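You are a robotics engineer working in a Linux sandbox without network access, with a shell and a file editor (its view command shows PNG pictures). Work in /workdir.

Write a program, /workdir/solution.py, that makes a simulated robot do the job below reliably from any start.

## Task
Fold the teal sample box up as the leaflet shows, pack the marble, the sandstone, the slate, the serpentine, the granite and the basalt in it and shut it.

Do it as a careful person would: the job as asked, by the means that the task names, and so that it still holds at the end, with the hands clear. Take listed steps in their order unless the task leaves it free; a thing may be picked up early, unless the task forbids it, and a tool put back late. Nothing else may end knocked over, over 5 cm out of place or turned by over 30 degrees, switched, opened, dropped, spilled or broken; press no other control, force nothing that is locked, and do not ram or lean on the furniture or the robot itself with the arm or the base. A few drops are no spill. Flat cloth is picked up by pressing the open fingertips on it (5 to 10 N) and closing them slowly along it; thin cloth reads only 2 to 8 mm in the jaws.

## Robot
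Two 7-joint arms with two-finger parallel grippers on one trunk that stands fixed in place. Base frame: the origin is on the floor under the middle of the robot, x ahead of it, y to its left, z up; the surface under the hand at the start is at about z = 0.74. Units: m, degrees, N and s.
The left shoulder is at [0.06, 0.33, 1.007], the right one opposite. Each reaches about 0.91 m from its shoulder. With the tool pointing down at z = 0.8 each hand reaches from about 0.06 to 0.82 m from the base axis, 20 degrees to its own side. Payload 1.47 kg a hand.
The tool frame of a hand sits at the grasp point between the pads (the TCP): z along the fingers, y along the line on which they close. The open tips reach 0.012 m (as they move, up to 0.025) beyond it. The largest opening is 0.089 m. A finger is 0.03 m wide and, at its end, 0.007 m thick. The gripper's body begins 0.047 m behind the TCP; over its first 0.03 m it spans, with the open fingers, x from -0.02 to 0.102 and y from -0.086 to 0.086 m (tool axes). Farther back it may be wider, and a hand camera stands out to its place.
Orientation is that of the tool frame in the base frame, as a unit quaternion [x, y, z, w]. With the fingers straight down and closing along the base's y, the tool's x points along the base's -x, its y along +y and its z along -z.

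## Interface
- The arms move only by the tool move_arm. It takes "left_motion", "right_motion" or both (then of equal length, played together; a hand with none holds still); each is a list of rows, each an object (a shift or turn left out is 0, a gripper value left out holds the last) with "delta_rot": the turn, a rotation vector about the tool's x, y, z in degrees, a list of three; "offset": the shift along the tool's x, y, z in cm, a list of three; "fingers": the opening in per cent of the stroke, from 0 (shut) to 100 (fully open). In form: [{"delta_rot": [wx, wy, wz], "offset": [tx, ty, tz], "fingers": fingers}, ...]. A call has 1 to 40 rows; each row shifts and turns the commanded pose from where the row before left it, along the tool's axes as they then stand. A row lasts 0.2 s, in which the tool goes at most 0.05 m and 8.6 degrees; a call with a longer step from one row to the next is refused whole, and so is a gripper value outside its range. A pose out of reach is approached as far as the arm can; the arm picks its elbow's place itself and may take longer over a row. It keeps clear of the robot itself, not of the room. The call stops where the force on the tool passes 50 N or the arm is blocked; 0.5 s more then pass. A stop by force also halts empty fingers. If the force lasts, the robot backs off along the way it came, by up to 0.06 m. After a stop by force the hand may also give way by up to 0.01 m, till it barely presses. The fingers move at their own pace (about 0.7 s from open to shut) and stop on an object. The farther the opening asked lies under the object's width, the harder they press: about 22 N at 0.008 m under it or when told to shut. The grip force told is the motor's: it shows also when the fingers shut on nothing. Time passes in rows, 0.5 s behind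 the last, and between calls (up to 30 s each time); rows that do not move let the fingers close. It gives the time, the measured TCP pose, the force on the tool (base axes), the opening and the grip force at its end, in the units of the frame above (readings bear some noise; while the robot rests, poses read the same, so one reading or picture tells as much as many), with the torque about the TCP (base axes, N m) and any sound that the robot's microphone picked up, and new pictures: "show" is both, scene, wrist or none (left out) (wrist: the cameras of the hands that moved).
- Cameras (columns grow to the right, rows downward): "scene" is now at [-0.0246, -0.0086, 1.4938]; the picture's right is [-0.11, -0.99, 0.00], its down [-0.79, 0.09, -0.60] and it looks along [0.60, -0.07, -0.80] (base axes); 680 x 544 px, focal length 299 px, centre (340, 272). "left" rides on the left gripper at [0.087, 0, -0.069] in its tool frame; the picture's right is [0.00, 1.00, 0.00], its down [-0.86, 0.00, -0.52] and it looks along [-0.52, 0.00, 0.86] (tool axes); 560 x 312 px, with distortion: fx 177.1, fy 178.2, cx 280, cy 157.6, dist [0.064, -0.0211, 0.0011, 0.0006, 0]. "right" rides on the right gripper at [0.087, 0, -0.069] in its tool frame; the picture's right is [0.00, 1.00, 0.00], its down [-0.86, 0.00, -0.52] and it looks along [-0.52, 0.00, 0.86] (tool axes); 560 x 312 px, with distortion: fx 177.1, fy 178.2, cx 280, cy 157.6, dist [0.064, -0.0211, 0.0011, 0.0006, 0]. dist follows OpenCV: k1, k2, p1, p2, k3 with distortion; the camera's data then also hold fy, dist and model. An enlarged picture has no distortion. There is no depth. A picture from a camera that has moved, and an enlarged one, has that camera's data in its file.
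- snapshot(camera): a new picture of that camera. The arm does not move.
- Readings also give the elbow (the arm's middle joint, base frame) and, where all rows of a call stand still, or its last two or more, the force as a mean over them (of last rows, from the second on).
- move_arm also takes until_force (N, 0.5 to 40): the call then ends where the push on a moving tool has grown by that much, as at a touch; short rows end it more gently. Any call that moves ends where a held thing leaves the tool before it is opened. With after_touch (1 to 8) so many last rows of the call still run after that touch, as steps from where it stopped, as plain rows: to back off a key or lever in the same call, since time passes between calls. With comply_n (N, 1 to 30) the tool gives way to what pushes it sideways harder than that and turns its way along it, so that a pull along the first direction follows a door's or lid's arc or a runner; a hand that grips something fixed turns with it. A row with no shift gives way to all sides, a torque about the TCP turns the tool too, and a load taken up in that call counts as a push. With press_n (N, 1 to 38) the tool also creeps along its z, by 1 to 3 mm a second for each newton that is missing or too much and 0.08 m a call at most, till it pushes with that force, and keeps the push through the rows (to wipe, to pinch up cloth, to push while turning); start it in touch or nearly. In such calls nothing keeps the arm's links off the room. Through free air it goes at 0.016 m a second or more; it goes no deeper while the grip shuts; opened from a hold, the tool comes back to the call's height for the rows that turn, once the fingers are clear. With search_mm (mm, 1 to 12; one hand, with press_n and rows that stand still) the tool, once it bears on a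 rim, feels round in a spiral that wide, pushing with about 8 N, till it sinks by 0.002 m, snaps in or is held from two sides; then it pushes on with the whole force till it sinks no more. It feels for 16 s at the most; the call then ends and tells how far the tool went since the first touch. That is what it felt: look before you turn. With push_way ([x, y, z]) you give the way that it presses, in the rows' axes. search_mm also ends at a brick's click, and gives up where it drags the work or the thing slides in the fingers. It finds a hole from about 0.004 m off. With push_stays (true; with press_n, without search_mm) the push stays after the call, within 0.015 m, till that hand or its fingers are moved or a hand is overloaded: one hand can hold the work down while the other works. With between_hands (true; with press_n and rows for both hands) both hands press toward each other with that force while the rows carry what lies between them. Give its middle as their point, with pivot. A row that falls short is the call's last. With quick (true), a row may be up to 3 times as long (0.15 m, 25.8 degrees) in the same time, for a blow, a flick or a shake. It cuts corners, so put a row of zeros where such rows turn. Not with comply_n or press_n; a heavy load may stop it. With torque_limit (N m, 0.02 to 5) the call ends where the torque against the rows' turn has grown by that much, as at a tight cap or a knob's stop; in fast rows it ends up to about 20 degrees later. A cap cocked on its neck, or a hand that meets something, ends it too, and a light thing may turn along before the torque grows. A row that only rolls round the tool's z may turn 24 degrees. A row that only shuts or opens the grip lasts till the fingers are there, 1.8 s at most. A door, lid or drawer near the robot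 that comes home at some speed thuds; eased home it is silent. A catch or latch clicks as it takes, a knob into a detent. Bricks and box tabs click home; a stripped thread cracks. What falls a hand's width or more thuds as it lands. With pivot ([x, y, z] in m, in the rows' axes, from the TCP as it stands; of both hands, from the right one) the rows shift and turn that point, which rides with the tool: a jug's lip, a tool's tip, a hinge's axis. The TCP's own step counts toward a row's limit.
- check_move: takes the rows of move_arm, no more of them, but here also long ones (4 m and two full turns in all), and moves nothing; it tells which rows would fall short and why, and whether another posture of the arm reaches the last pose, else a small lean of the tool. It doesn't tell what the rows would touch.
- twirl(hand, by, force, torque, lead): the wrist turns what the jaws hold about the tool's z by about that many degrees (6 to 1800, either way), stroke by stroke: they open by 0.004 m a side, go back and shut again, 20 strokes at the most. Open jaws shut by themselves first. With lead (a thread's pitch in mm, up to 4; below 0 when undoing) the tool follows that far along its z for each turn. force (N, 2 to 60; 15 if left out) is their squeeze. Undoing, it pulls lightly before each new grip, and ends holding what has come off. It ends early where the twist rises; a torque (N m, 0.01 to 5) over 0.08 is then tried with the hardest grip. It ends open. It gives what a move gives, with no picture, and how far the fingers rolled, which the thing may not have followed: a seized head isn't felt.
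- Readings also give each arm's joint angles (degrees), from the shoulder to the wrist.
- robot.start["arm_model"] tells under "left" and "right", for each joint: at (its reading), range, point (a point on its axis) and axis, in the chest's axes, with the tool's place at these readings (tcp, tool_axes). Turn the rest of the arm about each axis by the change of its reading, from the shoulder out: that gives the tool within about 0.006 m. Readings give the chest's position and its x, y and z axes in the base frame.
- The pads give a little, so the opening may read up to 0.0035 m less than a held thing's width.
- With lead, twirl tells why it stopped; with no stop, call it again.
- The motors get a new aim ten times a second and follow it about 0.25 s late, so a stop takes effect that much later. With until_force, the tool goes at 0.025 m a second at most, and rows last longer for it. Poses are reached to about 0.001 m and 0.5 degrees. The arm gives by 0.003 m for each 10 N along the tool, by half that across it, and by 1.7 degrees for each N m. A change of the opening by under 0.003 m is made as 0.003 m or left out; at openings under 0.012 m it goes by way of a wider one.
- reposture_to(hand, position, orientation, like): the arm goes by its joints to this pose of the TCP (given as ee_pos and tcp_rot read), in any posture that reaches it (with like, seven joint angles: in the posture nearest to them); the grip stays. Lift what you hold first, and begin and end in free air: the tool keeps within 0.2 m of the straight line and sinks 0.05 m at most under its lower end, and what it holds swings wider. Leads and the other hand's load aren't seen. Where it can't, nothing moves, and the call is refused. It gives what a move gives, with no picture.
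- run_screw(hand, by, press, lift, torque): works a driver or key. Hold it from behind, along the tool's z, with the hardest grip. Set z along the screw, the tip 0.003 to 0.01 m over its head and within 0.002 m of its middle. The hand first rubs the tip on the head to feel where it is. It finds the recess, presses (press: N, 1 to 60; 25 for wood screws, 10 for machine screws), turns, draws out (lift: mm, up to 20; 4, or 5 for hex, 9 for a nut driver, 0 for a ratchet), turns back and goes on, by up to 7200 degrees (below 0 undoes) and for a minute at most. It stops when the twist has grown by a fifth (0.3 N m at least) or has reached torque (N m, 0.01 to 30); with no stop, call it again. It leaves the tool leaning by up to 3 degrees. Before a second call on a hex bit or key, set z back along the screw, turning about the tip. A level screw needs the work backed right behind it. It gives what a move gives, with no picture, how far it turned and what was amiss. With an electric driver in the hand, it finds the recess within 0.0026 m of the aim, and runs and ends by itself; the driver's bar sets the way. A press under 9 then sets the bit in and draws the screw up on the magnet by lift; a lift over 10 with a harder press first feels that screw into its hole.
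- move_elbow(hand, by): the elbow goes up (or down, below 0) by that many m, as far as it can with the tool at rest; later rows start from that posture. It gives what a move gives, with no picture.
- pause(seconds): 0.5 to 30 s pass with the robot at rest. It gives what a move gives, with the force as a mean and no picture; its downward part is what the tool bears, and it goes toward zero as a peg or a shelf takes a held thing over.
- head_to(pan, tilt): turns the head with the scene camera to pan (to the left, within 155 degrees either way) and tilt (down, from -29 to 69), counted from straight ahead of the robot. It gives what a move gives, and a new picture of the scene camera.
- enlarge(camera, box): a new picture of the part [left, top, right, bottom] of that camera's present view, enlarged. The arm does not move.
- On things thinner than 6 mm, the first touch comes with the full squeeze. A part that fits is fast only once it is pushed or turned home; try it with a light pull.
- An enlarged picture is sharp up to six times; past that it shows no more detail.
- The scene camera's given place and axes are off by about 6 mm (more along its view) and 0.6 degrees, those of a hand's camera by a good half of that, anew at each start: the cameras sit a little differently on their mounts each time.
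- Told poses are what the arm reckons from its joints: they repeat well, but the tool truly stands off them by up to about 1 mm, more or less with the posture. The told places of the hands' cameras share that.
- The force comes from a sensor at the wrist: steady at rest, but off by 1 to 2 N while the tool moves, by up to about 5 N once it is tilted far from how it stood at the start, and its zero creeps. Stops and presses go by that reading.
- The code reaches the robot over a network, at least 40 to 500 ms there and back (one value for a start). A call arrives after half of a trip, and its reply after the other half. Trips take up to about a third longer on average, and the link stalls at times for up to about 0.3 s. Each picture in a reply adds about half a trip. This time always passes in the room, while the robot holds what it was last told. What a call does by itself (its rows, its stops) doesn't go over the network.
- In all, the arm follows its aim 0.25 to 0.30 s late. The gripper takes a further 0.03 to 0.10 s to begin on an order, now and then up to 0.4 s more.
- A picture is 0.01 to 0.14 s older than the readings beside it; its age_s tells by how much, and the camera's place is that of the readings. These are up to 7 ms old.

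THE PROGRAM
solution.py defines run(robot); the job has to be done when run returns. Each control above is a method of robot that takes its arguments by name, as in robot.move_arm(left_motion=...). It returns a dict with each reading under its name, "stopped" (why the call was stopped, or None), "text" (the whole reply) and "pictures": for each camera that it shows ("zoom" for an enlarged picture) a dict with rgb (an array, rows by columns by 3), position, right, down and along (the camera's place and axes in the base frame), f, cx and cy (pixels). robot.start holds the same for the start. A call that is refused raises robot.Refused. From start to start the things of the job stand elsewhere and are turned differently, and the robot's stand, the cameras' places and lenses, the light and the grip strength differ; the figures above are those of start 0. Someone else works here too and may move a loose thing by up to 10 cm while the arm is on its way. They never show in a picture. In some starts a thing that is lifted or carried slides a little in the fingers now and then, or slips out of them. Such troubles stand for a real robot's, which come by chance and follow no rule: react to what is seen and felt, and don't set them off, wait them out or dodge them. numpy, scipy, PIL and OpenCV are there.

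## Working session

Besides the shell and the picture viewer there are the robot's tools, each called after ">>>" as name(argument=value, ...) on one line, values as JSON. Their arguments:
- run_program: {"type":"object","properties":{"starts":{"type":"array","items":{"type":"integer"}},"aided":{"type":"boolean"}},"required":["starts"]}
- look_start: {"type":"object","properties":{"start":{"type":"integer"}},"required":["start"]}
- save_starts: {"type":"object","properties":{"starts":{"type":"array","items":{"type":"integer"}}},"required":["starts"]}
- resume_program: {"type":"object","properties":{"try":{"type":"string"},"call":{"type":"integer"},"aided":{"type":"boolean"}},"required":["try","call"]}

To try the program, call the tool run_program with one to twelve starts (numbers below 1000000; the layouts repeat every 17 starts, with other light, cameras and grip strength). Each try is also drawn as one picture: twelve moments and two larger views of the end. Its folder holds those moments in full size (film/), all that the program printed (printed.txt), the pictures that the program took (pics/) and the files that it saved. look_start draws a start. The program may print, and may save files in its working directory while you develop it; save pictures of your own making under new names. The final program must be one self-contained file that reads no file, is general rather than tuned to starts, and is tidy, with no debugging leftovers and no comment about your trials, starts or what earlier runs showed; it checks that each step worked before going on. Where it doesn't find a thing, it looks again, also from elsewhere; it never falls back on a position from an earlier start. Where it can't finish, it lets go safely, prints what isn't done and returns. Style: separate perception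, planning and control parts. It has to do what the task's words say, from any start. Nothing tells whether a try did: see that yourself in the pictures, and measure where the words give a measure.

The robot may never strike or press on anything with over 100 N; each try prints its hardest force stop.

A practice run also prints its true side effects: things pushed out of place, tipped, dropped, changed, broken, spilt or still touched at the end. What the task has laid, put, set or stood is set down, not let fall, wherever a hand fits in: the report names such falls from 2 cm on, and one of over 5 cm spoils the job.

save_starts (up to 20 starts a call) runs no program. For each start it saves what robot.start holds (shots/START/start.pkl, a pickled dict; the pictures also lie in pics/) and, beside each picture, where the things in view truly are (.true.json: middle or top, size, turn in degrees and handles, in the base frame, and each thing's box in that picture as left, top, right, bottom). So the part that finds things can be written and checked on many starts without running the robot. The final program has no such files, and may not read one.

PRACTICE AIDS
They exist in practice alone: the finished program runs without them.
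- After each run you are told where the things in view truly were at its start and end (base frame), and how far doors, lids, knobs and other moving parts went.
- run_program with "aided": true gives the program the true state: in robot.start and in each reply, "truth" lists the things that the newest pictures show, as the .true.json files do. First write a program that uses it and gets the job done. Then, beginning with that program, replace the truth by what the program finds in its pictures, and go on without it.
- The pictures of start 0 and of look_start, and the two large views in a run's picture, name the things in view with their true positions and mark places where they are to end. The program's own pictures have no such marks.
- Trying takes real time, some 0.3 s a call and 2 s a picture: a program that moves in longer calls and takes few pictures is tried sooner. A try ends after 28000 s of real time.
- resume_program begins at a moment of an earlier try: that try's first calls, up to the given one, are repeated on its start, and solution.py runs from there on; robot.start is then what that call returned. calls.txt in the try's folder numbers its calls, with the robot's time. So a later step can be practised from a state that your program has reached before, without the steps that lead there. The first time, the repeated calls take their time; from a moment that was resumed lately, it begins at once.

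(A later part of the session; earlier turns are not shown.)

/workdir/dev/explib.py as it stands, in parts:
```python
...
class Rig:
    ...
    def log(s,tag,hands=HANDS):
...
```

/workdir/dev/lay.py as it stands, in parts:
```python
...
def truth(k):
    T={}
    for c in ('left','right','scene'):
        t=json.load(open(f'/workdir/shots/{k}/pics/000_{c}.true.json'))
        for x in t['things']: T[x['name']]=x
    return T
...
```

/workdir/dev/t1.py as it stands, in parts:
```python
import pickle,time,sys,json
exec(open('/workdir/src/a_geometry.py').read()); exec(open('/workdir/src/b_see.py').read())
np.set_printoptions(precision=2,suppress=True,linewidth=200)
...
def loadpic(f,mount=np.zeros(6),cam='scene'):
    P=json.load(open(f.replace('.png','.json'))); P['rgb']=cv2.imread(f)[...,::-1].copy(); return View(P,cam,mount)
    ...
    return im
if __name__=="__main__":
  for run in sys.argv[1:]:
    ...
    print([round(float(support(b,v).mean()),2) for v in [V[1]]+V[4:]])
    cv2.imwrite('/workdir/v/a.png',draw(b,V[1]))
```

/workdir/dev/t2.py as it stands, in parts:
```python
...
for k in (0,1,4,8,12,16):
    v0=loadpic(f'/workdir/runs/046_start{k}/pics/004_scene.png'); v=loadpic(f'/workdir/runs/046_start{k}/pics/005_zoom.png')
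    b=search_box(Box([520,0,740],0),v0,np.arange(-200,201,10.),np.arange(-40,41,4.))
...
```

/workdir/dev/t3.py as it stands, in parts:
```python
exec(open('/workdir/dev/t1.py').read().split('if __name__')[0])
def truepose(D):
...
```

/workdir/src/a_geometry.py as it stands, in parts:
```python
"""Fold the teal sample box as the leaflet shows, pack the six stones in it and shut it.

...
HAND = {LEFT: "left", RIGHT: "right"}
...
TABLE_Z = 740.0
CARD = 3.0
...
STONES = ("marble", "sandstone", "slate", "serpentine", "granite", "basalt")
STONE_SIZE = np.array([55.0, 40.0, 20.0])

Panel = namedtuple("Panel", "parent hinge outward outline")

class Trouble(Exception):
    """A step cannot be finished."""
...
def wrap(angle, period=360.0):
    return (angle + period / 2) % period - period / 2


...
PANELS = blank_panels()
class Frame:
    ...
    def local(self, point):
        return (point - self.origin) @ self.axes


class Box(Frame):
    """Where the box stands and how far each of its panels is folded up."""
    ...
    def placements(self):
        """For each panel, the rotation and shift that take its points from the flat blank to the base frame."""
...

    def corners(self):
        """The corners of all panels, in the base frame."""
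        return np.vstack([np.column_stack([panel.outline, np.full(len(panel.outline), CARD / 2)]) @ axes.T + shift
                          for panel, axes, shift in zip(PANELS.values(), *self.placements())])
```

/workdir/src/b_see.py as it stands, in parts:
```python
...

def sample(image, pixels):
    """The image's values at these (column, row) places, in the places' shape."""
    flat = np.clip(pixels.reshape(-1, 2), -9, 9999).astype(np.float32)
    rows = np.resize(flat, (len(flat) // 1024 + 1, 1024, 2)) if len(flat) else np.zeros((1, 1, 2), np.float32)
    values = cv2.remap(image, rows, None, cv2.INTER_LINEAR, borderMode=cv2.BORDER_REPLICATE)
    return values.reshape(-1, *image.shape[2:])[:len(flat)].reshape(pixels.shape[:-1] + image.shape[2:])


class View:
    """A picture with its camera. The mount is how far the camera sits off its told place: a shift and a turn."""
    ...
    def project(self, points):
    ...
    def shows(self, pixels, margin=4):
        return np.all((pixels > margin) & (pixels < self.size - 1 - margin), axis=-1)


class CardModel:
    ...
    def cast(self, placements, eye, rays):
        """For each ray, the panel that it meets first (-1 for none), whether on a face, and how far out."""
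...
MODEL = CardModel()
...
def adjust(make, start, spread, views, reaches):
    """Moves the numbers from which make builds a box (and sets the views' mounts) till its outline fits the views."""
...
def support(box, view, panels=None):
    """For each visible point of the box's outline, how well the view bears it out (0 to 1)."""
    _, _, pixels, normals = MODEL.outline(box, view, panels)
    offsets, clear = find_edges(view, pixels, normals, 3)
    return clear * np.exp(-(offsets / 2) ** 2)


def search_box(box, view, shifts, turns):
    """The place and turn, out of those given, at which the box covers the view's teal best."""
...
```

```bash
cd /workdir && cat > src/c_see2.py <<'E'

def hanging_on(name):
    """The panel and all that hang on it."""
    family = [name]
    for other, panel in PANELS.items():
        if panel.parent in family:
            family.append(other)
    return family


def search_fold(box, view, name, low, high):
    """The fold of one panel, within the range, that explains the view best."""
    family = hanging_on(name)
    radius = max(np.max((PANELS[other].outline - PANELS[name].hinge) @ PANELS[name].outward) for other in family)
    trials = [box.but(folds={name: fold}) for fold in np.arange(low, high + 1, min(3, np.degrees(4 / radius)))]
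    hull = view.project(np.vstack([trial.corners(family) for trial in trials]))
    first, last = np.maximum(hull.min(0), 0), np.minimum(hull.max(0), view.size - 1)
    pitch = max(4, np.sqrt(abs(np.prod(last - first)) / 1500))
    pixels = np.mgrid[first[0]:last[0]:pitch, first[1]:last[1]:pitch].reshape(2, -1).T
    rays, teal = view.rays(pixels), sample(view.teal, pixels) - 0.5

    def score(trial):
        covered = MODEL.cast(trial.placements(), view.place, rays)[0] >= 0
        return teal[covered].sum() * pitch ** 2 / 40 + np.sum(support(trial, view, family) - 0.3)

    return max(trials, key=score)


def fit_box(box, view, moved):
    """The box as the view shows it, given how it last stood and the ranges of the folds that may have changed."""
    for shifts, turns in (((0,), (0,)), (np.arange(-30, 31, 5.0), np.arange(-10, 11, 2.0)),
                          (np.arange(-160, 161, 10.0), np.arange(-48, 49, 4.0))):
        found = search_box(box, view, shifts, turns) if len(shifts) > 1 else box
        found = refine_box(found, view, [], (10, 6, 3))
        for name in PANELS:
            if name in moved:
                found = search_fold(found, view, name, *moved[name])
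        found = refine_box(found, view, list(PANELS)[1:], (8, 5, 3, 2))
        if np.mean(support(found, view)) > 0.7:
            return found
    return None


def refine_box(box, view, names, reaches):
    def make(values):
        return box.but([*values[:2], box.origin[2]], values[2], dict(zip(names, values[3:])))

    start = [*box.origin[:2], box.yaw, *(box.folds[name] for name in names)]
    return adjust(make, start, [10, 10, 3] + [2] * len(names), [view], reaches)[0]


def stray_teal(box, before, now):
    """The area in mm² of teal that a view shows where neither the box nor the earlier, like view had any."""
    known = (before.teal > 0.3).astype(np.uint8)
    for name in PANELS:
        cv2.fillConvexPoly(known, cv2.convexHull(now.project(box.corners([name])).astype(np.int32)), 1)
    stray = (now.teal > 0.7) & (cv2.dilate(known, np.ones((9, 9), np.uint8)) == 0)
    stray = cv2.erode(stray.astype(np.uint8), np.ones((2, 2), np.uint8))
    return stray.sum() * (np.linalg.norm(box.origin - now.place) / now.focal[0]) ** 2


class TableMap:
    """A map of where the scene camera sees the bare top of the table, or small things on it."""

    CELL, CORNER, SHAPE = 4.0, np.array([100.0, -700.0]), (240, 350)

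    def __init__(self, view, box):
        self.height = box.origin[2]
        self.cells = np.indices(self.SHAPE).transpose(1, 2, 0) * self.CELL + self.CORNER
        pixels = view.project(self.at_height(self.height))
        red, _, blue = cv2.split(sample(view.rgb, pixels))
        blank = np.zeros(self.SHAPE, np.uint8)
        cv2.fillConvexPoly(blank, cv2.convexHull(self.index(box.corners())[:, ::-1].astype(np.int32)), 1)
        around = (cv2.dilate(blank, self.disc(60)) > blank) & (red > blue)
        warmth = (red - blue) / (red + 10)
        wood = (warmth > 0.5 * np.median(warmth[around])) & (red > 0.65 * np.median(red[around])) & view.shows(pixels)
        wood = cv2.morphologyEx(wood.astype(np.uint8), cv2.MORPH_OPEN, self.disc(8))
        blank_over_edge = blank & ~self.hull_of(wood & cv2.dilate(blank, self.disc(240)))
        top = cv2.morphologyEx(wood | blank, cv2.MORPH_CLOSE, self.disc(24)) & ~blank_over_edge
        outlines = cv2.findContours(cv2.morphologyEx(top, cv2.MORPH_OPEN, self.disc(40)), cv2.RETR_EXTERNAL,
                                    cv2.CHAIN_APPROX_SIMPLE)[0]
        middle = tuple(map(float, self.index(box.origin)[::-1]))
        top = cv2.fillPoly(np.zeros_like(top), [max(outlines, key=lambda line: cv2.pointPolygonTest(line, middle, True))], 1)
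        self.room = (cv2.distanceTransform(top, cv2.DIST_L2, 5) - cv2.distanceTransform(1 - top, cv2.DIST_L2, 5)) * self.CELL

    def disc(self, radius):
        return cv2.getStructuringElement(cv2.MORPH_ELLIPSE, (2 * int(radius / self.CELL) + 1,) * 2)

    @staticmethod
    def hull_of(mask):
        return cv2.fillConvexPoly(np.zeros_like(mask), cv2.convexHull(cv2.findNonZero(mask)), 1)

    def at_height(self, height):
        return np.dstack([self.cells, np.full(self.SHAPE, height)])

    def index(self, points):
        return np.clip(np.round((points[..., :2] - self.CORNER) / self.CELL), 0, np.array(self.SHAPE) - 1).astype(int)

    def margin(self, points):
        """How far inside the bare top each point lies (below 0: outside)."""
        index = self.index(np.asarray(points))
        return self.room[index[..., 0], index[..., 1]]


def stone_probes(size, step):
    """For each edge of a block's top, foot and label, pairs of points a step inside and outside it."""
    length, width, height = size
    rectangles = [(length, width, 0, height), (length, width, 0, 0), (*LABEL_SIZE, LABEL_OFFSET, height)]
    probes = []
    for long, short, offset, level in rectangles:
        for normal in np.array([(1, 0), (0, 1), (-1, 0), (0, -1)]):
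            run = np.linspace(-0.42, 0.42, 7)[:, None] * normal[::-1]
            line = (normal / 2 + run) * (long, short) + (0, offset)
            probes.append([np.column_stack([line + side * step * normal, np.full(7, level)]) for side in (-1, 1)])
    return np.array(probes)


def search_stone(view, stone, shifts, turns, step):
    """The place and turn, out of those given, at which a block's edges show best, with how well (0 to 1)."""
    scale = view.focal[0] / np.linalg.norm(stone.origin - view.place)
    image = cv2.GaussianBlur(np.log(view.rgb + 25), (0, 0), max(0.5, 0.5 * step * scale))
    probes = stone_probes(stone.size, step)
    origins = stone.origin + np.array([(x, y, 0) for x in shifts for y in shifts])
    centres = view.project(origins) - view.project(stone.origin)
    best = (-1, stone)
    for yaw in stone.yaw + turns:
        trial = stone.but(stone.origin, yaw)
        eye = trial.local(view.place)
        facing = np.array([eye[0], eye[1], -eye[0], -eye[1]]) - np.tile(stone.size[:2] / 2, 2) > 0.12 * eye[2]
        colours = sample(image, centres[:, None, None, None] + view.project(trial.origin + probes @ trial.axes.T)).mean(3)
        steps = colours[:, :, 0] - colours[:, :, 1]
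        contrast = np.where(np.arange(12) < 8, np.linalg.norm(steps, axis=-1), np.maximum(steps[..., 2] * 1.5, 0))
        weights = np.r_[np.ones(4), facing, np.array([0.3, 0.5, 0.3, 0.8]) * (stone.size[2] == STONE_SIZE[2])]
        scores = contrast / (contrast + 0.25) @ weights / weights.sum()
        if scores.max() > best[0]:
            best = (scores.max(), trial.but(origins[scores.argmax()], yaw))
    return best


def fit_stone(view, guess, shift, twist):
    """The stone within a shift and a twist of the guess, and how well it shows."""
    _, stone = search_stone(view, guess, np.arange(-shift, shift + 1, 3.0), np.arange(-twist, twist + 1, 8.0), 2.5)
    _, stone = search_stone(view, stone, np.arange(-3, 3.1, 1), np.arange(-6, 6.1, 2), 1.6)
    score, stone = search_stone(view, stone, np.arange(-1, 1.1, 0.33), np.arange(-2, 2.1, 0.7), 1.3)
    return stone, score


def stone_colour(view, stone):
    """The colour of the stone's top beside the label, as logarithms relative to the label's white."""
    def patch(middle, half):
        grid = np.mgrid[-1:1:15j, -1:1:7j].reshape(2, -1).T * half + (0, middle)
        return sample(view.rgb, view.project(stone.origin + np.column_stack([grid, np.full(len(grid), stone.size[2])]) @ stone.axes.T))

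    return np.log(patch(-9, (22, 7)).mean(0) + 5) - np.log(np.percentile(patch(LABEL_OFFSET, (21, 5)), 80, axis=0) + 5)


def spot_stones(view, table, box):
    """The blocks that a view shows on the table around the box, each with how well it shows and its colour."""
    top = table.at_height(table.height + STONE_SIZE[2])
    pixels = view.project(top)
    grey = np.log(view.rgb[..., 1] + 25)
    busy = np.hypot(cv2.Sobel(grey, -1, 1, 0), cv2.Sobel(grey, -1, 0, 1))
    hidden = np.zeros(grey.shape, np.uint8)
    for name in PANELS:
        cv2.fillConvexPoly(hidden, cv2.convexHull(view.project(box.corners([name])).astype(np.int32)), 1)
    busy = np.clip(busy - 0.3, 0, 1) * (cv2.dilate(hidden, np.ones((11, 11), np.uint8)) == 0)
    busy = sample(cv2.GaussianBlur(busy, (0, 0), 2), pixels) * (table.room > 5) * view.shows(pixels)
    busy = cv2.GaussianBlur(busy, (0, 0), 11 / table.CELL)
    peaks = (busy == cv2.dilate(busy, table.disc(28))) & (busy > 0.04) & view.shows(pixels, 25) & (table.room > 15)
    found = []
    for place in top[peaks][np.argsort(-busy[peaks])][:9]:
        stone, score = fit_stone(view, Stone([*place[:2], table.height], 0), 15, 180)
        if score > 0.4:
            found.append((stone, score, stone_colour(view, stone)))
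    return found

E
python3 - <<'E'
s=open('/workdir/src/a_geometry.py').read()
s=s.replace('''    def corners(self):
        """The corners of all panels, in the base frame."""
        return np.vstack([np.column_stack([panel.outline, np.full(len(panel.outline), CARD / 2)]) @ axes.T + shift
                          for panel, axes, shift in zip(PANELS.values(), *self.placements())])
''','''    def corners(self, names=PANELS):
        """The corners of these panels, in the base frame."""
        return np.vstack([np.column_stack([panel.outline, np.full(len(panel.outline), CARD / 2)]) @ axes.T + shift
                          for (name, panel), axes, shift in zip(PANELS.items(), *self.placements()) if name in names])


class Stone(Frame):
    """A block by the middle of its foot; its size is along its own x, y and z."""

    def __init__(self, origin, yaw, size=STONE_SIZE):
        super().__init__(origin, yaw)
        self.size = np.array(size, float)

    def but(self, origin, yaw):
        return Stone(origin, yaw, self.size)
''')
s=s.replace("STONE_SIZE = np.array([55.0, 40.0, 20.0])\n","STONE_SIZE = np.array([55.0, 40.0, 20.0])\nLABEL_SIZE, LABEL_OFFSET = (48.0, 14.5), 10.0\n")
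open('/workdir/src/a_geometry.py','w').write(s)
s=open('/workdir/dev/t1.py').read()
s=s.replace("exec(open('/workdir/src/b_see.py').read())","exec(open('/workdir/src/b_see.py').read()); exec(open('/workdir/src/c_see2.py').read())")
open('/workdir/dev/t1.py','w').write(s)
E
cat > dev/t4.py <<'E'
exec(open('/workdir/dev/t1.py').read().split('if __name__')[0])
sys.path.insert(0,'/workdir/dev'); from lay import truth
ims=[];tiles=[]
for k in (0,1,4,8,12,16):
    d=f'/workdir/runs/046_start{k}/pics/'; v0=loadpic(d+'004_scene.png'); Z=[loadpic(d+f'00{i}_zoom.png') for i in (5,6,7)]
    b=search_box(Box([520,0,740],0),v0,np.arange(-200,201,10.),np.arange(-40,41,4.)); b=refine_box(b,Z[0],[],(14,8,4,2))
    T=TableMap(v0,b); im=sample(v0.rgb,v0.project(T.at_height(740))).astype(np.uint8)[...,::-1].copy(); im[np.abs(T.room)<5]=(0,0,255)
    tr=truth(k); off=b.origin-np.array(tr['teal sample box']['centre'])*1000; t=time.time()
    for v in Z[1:]:
        for st,sc,col in spot_stones(v,T,b):
            n=min(STONES,key=lambda n:np.linalg.norm(np.array(tr[n]['centre'])*1000+off-st.origin) if n in tr else 1e9)
            e=(st.origin-off-np.array(tr[n]['centre'])*1000)[:2]; print(k,n,e,round(wrap(st.yaw-tr[n]['yaw']),1),round(sc,2),col)
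            cv2.circle(im,tuple(int(x) for x in T.index(st.origin)[::-1]),9,(255,0,0))
            if k in(0,12):
                g=np.mgrid[-35:35:.25,-35:35:.25].transpose(1,2,0); tiles.append(sample(v.rgb,v.project(st.origin+np.dstack([g[...,1],-g[...,0],np.full(g.shape[:2],20)])@st.axes.T)).astype(np.uint8)[...,::-1].copy())
                cv2.rectangle(tiles[-1],(30,60),(250,220),(0,0,255)); cv2.rectangle(tiles[-1],(140-96,100-29),(140+96,100+29),(255,0,0))
    print('t',round(time.time()-t,1)); ims.append(cv2.resize(im[::-1,::-1],None,fx=1.6,fy=1.6))
tiles=(tiles+[tiles[0]*0]*12)[:12]
cv2.imwrite('/workdir/v/a.png',np.vstack([np.hstack(ims[:3]),np.hstack(ims[3:]),np.hstack(tiles[:6]),np.hstack(tiles[6:])]))
E
python3 dev/t4.py
```

```text
0 granite [0.02 1.26] 178.4 0.63 [-0.33 -0.69 -0.84]
0 serpentine [ 256.36 -103.41] 46.4 0.41 [-1.41 -0.77 -0.79]
0 marble [-0.31  0.93] -179.9 0.52 [-0.1  -0.15 -0.2 ]
0 serpentine [0.02 1.92] 179.7 0.63 [-0.66 -0.5  -0.69]
0 marble [277.69 -59.07] 133.5 0.43 [-0.34 -0.23 -0.23]
0 slate [ 6.02 -4.41] -179.6 0.75 [-1.26 -1.32 -1.36]
0 basalt [ 0.69 -3.74] -179.6 0.67 [-0.75 -0.8  -0.81]
0 sandstone [  37.69 -196.41] -34.2 0.54 [-0.45 -0.5  -0.51]
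0 sandstone [ 2.69 -5.74] -179.5 0.57 [-0.18 -0.39 -0.79]
t 0.8
1 granite [-9.6 -5.9] -179.2 0.61 [-0.31 -0.61 -0.72]
1 granite [  2.07 118.77] 119.4 0.52 [-2.06 -1.94 -1.61]
1 marble [-10.27  -3.24] -177.9 0.55 [-0.14 -0.16 -0.2 ]
1 serpentine [-4.26 -5.23] 179.4 0.61 [-0.81 -0.58 -0.77]
1 granite [-19.26 237.77] -85.2 0.43 [-1.3  -1.19 -0.93]
1 slate [4.74 1.77] -179.6 0.75 [-1.34 -1.36 -1.36]
1 basalt [4.07 4.1 ] -178.2 0.67 [-0.76 -0.78 -0.78]
1 sandstone [4.74 0.1 ] -176.3 0.65 [-0.22 -0.4  -0.79]
t 0.7
4 granite [-5.24 -2.37] 178.5 0.57 [-0.36 -0.67 -0.75]
4 granite [147.44 118.64] 28.4 0.48 [-0.42 -0.51 -0.51]
4 marble [-4.57 -2.7 ] -178.2 0.52 [-0.14 -0.15 -0.17]
4 granite [155.43 262.3 ] 140.4 0.44 [-0.33 -0.43 -0.66]
4 basalt [6.44 1.63] 179.4 0.65 [-0.78 -0.77 -0.73]
4 slate [5.1 0.3] -178.9 0.76 [-1.34 -1.32 -1.28]
4 sandstone [3.1  0.97] -178.6 0.62 [-0.23 -0.4  -0.75]
t 0.7
8 granite [-0.73  0.86] -178.9 0.64 [-0.27 -0.59 -0.7 ]
8 serpentine [0.6  0.86] 178.4 0.59 [-0.63 -0.48 -0.64]
8 marble [-0.07  0.87] 179.8 0.55 [-0.11 -0.16 -0.21]
8 basalt [ 1.6 -0.8] -179.3 0.68 [-0.71 -0.75 -0.75]
8 slate [ 1.93 -0.14] 177.4 0.75 [-1.26 -1.31 -1.33]
8 sandstone [ 1.6 -0.8] -179.9 0.6 [-0.2  -0.41 -0.8 ]
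t 0.8
12 granite [ 1.83 -3.7 ] 178.7 0.62 [-0.31 -0.58 -0.66]
12 serpentine [ 0.83 -4.37] 179.1 0.6 [-0.68 -0.49 -0.64]
12 granite [ 53.83 188.63] 56.1 0.44 [-0.43 -0.47 -0.49]
12 marble [ 1.83 -3.37] 178.7 0.59 [-0.13 -0.16 -0.19]
12 slate [-2.84  0.63] 179.7 0.72 [-1.31 -1.31 -1.29]
12 basalt [-0.84  1.96] 178.8 0.68 [-0.78 -0.79 -0.76]
12 sandstone [-2.17  0.96] -179.9 0.61 [-0.23 -0.4  -0.76]
t 0.8
16 granite [2.13 2.9 ] 177.5 0.61 [-0.34 -0.66 -0.75]
16 marble [1.46 2.9 ] 179.4 0.53 [-0.15 -0.19 -0.21]
16 slate [-6.21 -4.76] 178.8 0.78 [-1.3  -1.36 -1.34]
16 basalt [-6.54 -3.76] 179.1 0.7 [-0.77 -0.81 -0.8 ]
16 basalt [  80.79 -198.09] 100.4 0.5 [-0.41 -0.41 -0.39]
t 0.4
```

View /workdir/v/a.png

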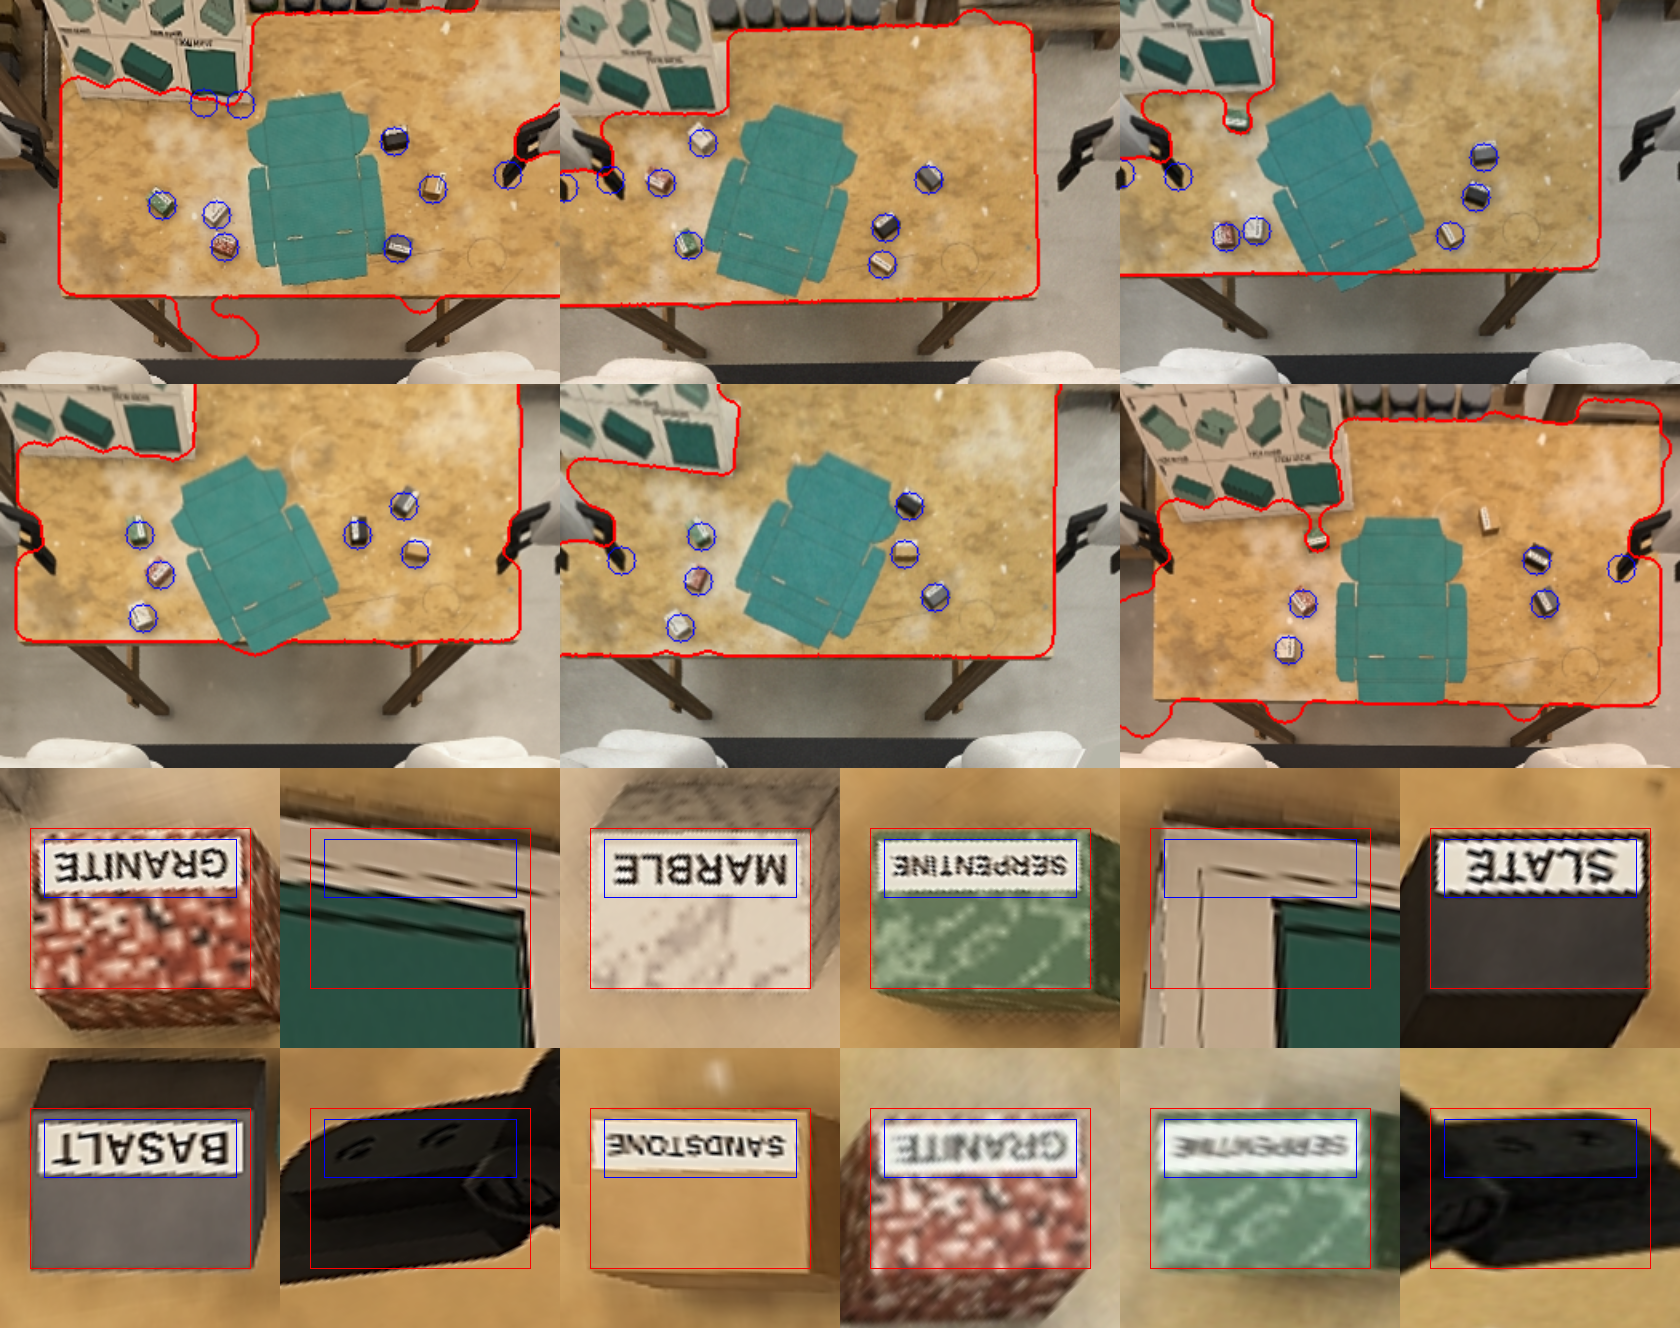

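```bash
cd /workdir && python3 - <<'E'
s=open('src/c_see2.py').read()
a=s.index("class TableMap"); b=s.index("def stone_probes")
s=s[:a]+'''class TableMap:
    """A map of the table's top and of the leaflet on it, from a whole scene view of the flat blank."""

    CELL, CORNER, SHAPE = 4.0, np.array([100.0, -700.0]), (240, 350)

    def __init__(self, view, box):
        self.height = box.origin[2]
        self.cells = np.indices(self.SHAPE).transpose(1, 2, 0) * self.CELL + self.CORNER
        pixels = view.project(self.at_height(self.height))
        _, green, blue = cv2.split(sample(view.rgb, pixels))
        blank = self.hull(self.index(box.corners())[:, ::-1])
        around = cv2.dilate(blank, self.disc(100)) > blank
        yellow = (green - blue) / (green + 10)
        wood = (yellow > 0.65 * np.percentile(yellow[around], 70)) & (green > 0.7 * np.median(green[around]))
        wood = cv2.morphologyEx((wood & view.shows(pixels)).astype(np.uint8), cv2.MORPH_OPEN, self.disc(16))
        parts = cv2.connectedComponents(wood)[1]
        top = self.hull(np.argwhere(np.isin(parts, parts[around & (wood > 0)]))[:, ::-1])
        teal = (sample(view.teal, pixels) > 0.5) & (cv2.dilate(blank, self.disc(16)) == 0) & (cv2.dilate(top, self.disc(100)) > 0)
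        drawings = cv2.morphologyEx(teal.astype(np.uint8), cv2.MORPH_OPEN, self.disc(20))
        self.leaflet = cv2.dilate(self.hull(np.argwhere(drawings)[:, ::-1]), np.ones((23, 23), np.uint8))
        self.room = cv2.distanceTransform(top & ~self.leaflet, cv2.DIST_L2, 5) * self.CELL

    def disc(self, radius):
        return cv2.getStructuringElement(cv2.MORPH_ELLIPSE, (2 * int(radius / self.CELL) + 1,) * 2)

    def hull(self, cells):
        mask = np.zeros(self.SHAPE, np.uint8)
        return cv2.fillConvexPoly(mask, cv2.convexHull(cells.astype(np.int32)), 1) if len(cells) else mask

    def at_height(self, height):
        return np.dstack([self.cells, np.full(self.SHAPE, height)])

    def index(self, points):
        return np.clip(np.round((points[..., :2] - self.CORNER) / self.CELL), 0, np.array(self.SHAPE) - 1).astype(int)

    def margin(self, points):
        """How far each point lies from the table's edges and from the leaflet."""
        index = self.index(np.asarray(points))
        return self.room[index[..., 0], index[..., 1]]

    def leaflet_points(self):
        """Points on upright walls round the leaflet."""
        rim = self.cells[self.leaflet > cv2.erode(self.leaflet, self.disc(4))][::4]
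        return np.array([(x, y, self.height + w) for x, y in rim for w in range(0, 281, 20)]).reshape(-1, 3)


'''+s[b:]
a=s.index("def stone_colour"); b=s.index("def spot_stones")
s=s[:a]+'''def stone_colours(view, stone):
    """The logarithms of the colours of the stone's top and of its label's paper."""
    def patch(middle, half):
        grid = np.mgrid[-1:1:15j, -1:1:7j].reshape(2, -1).T * half + (0, middle)
        top = np.column_stack([grid, np.full(len(grid), stone.size[2])])
        return sample(view.rgb, view.project(stone.origin + top @ stone.axes.T))

    return np.log(patch(-9, (22, 7)).mean(0) + 5), np.log(np.percentile(patch(LABEL_OFFSET, (21, 5)), 80, axis=0) + 5)


'''+s[b:]
s=s.replace("found.append((stone, score, stone_colour(view, stone)))","found.append(Sighting(stone, score, *stone_colours(view, stone)))")
s=s.replace("(table.room > 5)","(table.room > 0)").replace("(table.room > 15)","(table.room > 10)")
s=s.replace('"""The blocks that a view shows on the table around the box, each with how well it shows and its colour."""','"""The sightings of blocks on the table around the box."""')
s+='''
def name_stones(sightings, white, names):
    """Tells by their colours which of the sightings are these stones."""
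    distinct = []
    for sighting in sorted(sightings, key=lambda one: -one.score):
        if all(np.linalg.norm(sighting.stone.origin - other.stone.origin) > 30 for other in distinct):
            distinct.append(sighting)
    costs = np.array([[np.linalg.norm(one.colour - white - STONE_COLOURS[name]) + 2 * max(0, 0.55 - one.score)
                       for one in distinct] for name in names]).reshape(len(names), -1)
    return {names[row]: distinct[column].stone for row, column in zip(*linear_sum_assignment(np.minimum(costs, 0.5)))
            if costs[row, column] < 0.35}


class Eyes:
    """Takes pictures and keeps what has been learnt about the cameras."""

    def __init__(self, robot):
        self.robot = robot
        self.mounts = {name: np.zeros(6) for name in ("scene", *HAND.values())}
        self.scene = self.window = self.last_look = self.white = None

    def snapshot(self, camera):
        view = View(self.robot.snapshot(camera=camera)["pictures"][camera], camera, self.mounts[camera])
        if camera == "scene":
            self.scene = view
        return view

    def enlarge(self, window):
        return View(self.robot.enlarge(camera="scene", box=window)["pictures"]["zoom"], "scene", self.mounts["scene"])

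    def window_on(self, points, least=0.25):
        """A part of the scene picture that holds these points and has at least that share of its width."""
        pixels, size = self.scene.project(np.atleast_2d(points)), self.scene.size
        span = size * np.clip(np.max((np.ptp(pixels, axis=0) + 16) / size), least, 1)
        corner = np.clip((pixels.min(0) + pixels.max(0) - span) / 2, 0, size - span)
        return [int(value) for value in (*corner, *(corner + span))]

    def look_at(self, box, moved):
        """The box after a step that may have changed these folds, or None."""
        extremes = [box.but(folds={name: fold}).corners() for name, folds in moved.items() for fold in folds]
        for least in (0.25, 0.4):
            self.window = self.window_on(np.vstack([box.corners()] + extremes), least)
            self.last_look = self.enlarge(self.window)
            found = fit_box(box, self.last_look, moved)
            if found:
                return found
        return None

    def box_has_moved(self, box):
        return stray_teal(box, self.last_look, self.enlarge(self.window)) > 300

    def find_blank(self):
        """The flat blank, looked for with the head as it stands and then turned."""
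        for head in (None, (0, 55), (25, 50), (-25, 50)):
            if head:
                self.robot.head_to(pan=head[0], tilt=head[1])
            guess = search_box(Box((530, 0, TABLE_Z), 0), self.snapshot("scene"), np.arange(-270, 271, 10.0),
                               np.arange(-60, 61, 4.0))
            found = self.look_at(guess, {})
            if found:
                return found
        raise Trouble("the flat box is not to be seen")

    def find_stones(self, names, table, box):
        """Those of the stones that can be seen on the table."""
        sightings, found = [], {}
        for number, (x, y) in enumerate(((560, 300), (560, -290), (760, -200), (760, 250), (400, 400), (400, -400),
                                         (400, 0), (700, -500), (650, 500))):
            sightings += spot_stones(self.enlarge(self.window_on([x, y, table.height], 0.28)), table, box)
            if sightings:
                best = sorted(sightings, key=lambda one: -one.score)[:3]
                white = np.median([one.paper for one in best], axis=0) if self.white is None else self.white
                found = name_stones(sightings, white, names)
                if len(found) == len(names):
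                    self.white = white
                    break
        return found

    def check_stone(self, s, guess):
        """The stone near the guess as a hand's camera sees it, or None."""
        stone, score = fit_stone(self.snapshot(HAND[s]), guess, 6, 8)
        return stone if score > 0.36 else None

'''
s=s.replace("for number, (x, y) in enumerate(((560, 300), (560, -290), (760, -200), (760, 250), (400, 400), (400, -400),\n                                         (400, 0), (700, -500), (650, 500))):","for x, y in ((560, 300), (560, -290), (760, -200), (760, 250), (400, 400), (400, -400), (400, 0), (700, -500),\n                     (650, 500)):")
open('src/c_see2.py','w').write(s)
s=open('src/b_see.py').read()
s=s.replace('''

def sample(image''','''
# The stones' colours, as logarithms of red, green and blue relative to the paper of their labels.
STONE_COLOURS = {"marble": (-0.13, -0.16, -0.2), "sandstone": (-0.21, -0.4, -0.78), "slate": (-1.3, -1.33, -1.33),
                 "serpentine": (-0.69, -0.51, -0.68), "granite": (-0.32, -0.63, -0.74), "basalt": (-0.76, -0.79, -0.78)}

Sighting = namedtuple("Sighting", "stone score colour paper")


def sample(image''',1)
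open('src/b_see.py','w').write(s)
s=open('src/a_geometry.py').read()
s=s.replace("(48.0, 14.5), 10.0","(51.0, 13.5), 10.5")
open('src/a_geometry.py','w').write(s)
s=open('dev/t4.py').read()
s=s.replace("for st,sc,col in spot_stones(v,T,b):","for st,sc,col,pp in spot_stones(v,T,b):").replace("im[np.abs(T.room)<5]=(0,0,255)","im[(T.room>0)&(T.room<7)]=(0,0,255)").replace("; print(k,n,e,round(wrap(st.yaw-tr[n]['yaw']),1),round(sc,2),col)","; print(n[:3],round(sc,2),round(float(np.linalg.norm(e))),end=' | ')")
s=s.replace("np.hstack(ims[3:]),np.hstack(tiles[:6]),np.hstack(tiles[6:])]","np.hstack(ims[3:])]")
open('dev/t4.py','w').write(s)
E
python3 dev/t4.py
```

```text
gra 0.68 1 | mar 0.54 1 | ser 0.67 2 | sla 0.8 7 | bas 0.71 4 | san 0.53 200 | san 0.63 6 | san 0.58 240 | san 0.45 322 | t 0.9
gra 0.63 11 | gra 0.46 99 | mar 0.51 12 | ser 0.62 7 | gra 0.53 125 | sla 0.77 5 | bas 0.7 6 | san 0.67 5 | t 0.7
gra 0.6 7 | ser 0.71 4 | gra 0.48 189 | mar 0.55 5 | ser 0.55 210 | gra 0.44 300 | bas 0.68 7 | sla 0.78 5 | san 0.65 3 | t 0.8
gra 0.67 1 | ser 0.62 1 | mar 0.61 1 | bas 0.7 2 | sla 0.77 2 | san 0.63 2 | t 0.8
gra 0.64 4 | ser 0.42 440 | ser 0.62 4 | ser 0.54 219 | ser 0.51 225 | mar 0.64 4 | ser 0.41 348 | sla 0.73 3 | bas 0.71 2 | san 0.63 3 | t 0.8
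gra 0.65 4 | ser 0.67 4 | mar 0.49 3 | sla 0.8 8 | bas 0.72 8 | bas 0.48 214 | sla 0.51 250 | t 0.5
```

View /workdir/v/a.png

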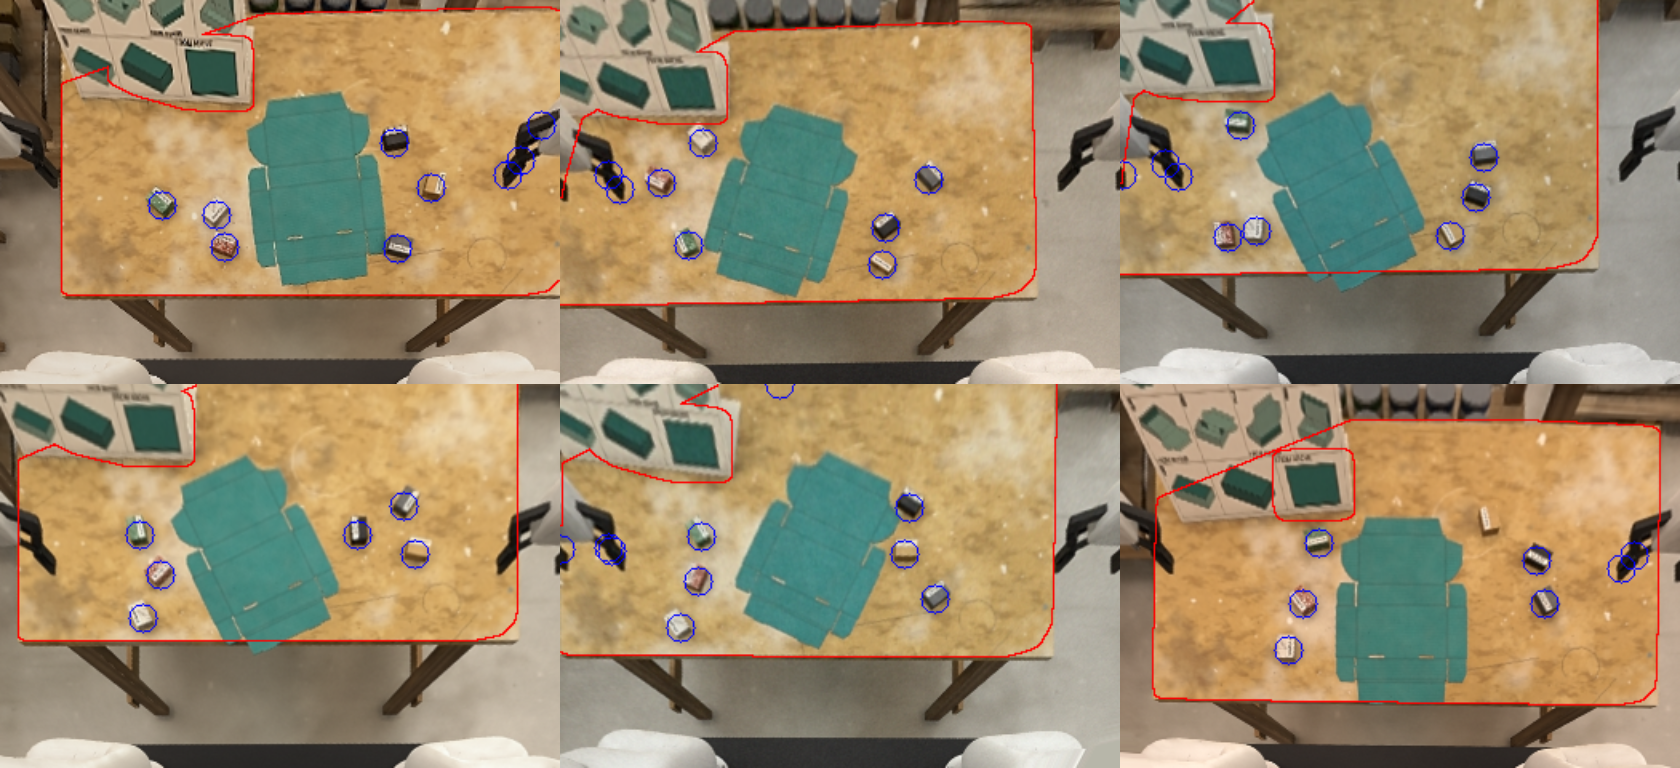

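```bash
cd /workdir && ls src && python3 - <<'E'
s=open('src/c_see2.py').read()
s=s.replace("teal = (sample(view.teal, pixels) > 0.5) & (cv2.dilate(blank, self.disc(16)) == 0) & (cv2.dilate(top, self.disc(100)) > 0)","near = (cv2.dilate(blank, self.disc(16)) == 0) & (cv2.dilate(top, self.disc(100)) > 0)\n        teal = (sample(view.teal, pixels) > 0.2) & near")
s=s.replace("cv2.MORPH_OPEN, self.disc(20))\n        self.leaflet","cv2.MORPH_OPEN, self.disc(12))\n        drawings &= cv2.dilate(top, self.disc(100)) & (self.cells[..., 0] > box.origin[0] + 150)\n        self.leaflet")
s=s.replace("drawings &= cv2.dilate(top, self.disc(100)) & (self.cells[..., 0] > box.origin[0] + 150)\n        ","")
open('src/c_see2.py','w').write(s)
E
python3 dev/t4.py >/dev/null && python3 -c "
import cv2; im=cv2.imread('/workdir/v/a.png'); cv2.imwrite('/workdir/v/a.png',cv2.resize(im,None,fx=.6,fy=.6,interpolation=cv2.INTER_AREA))"
```

```text
a_geometry.py
b_see.py
c_see2.py
```

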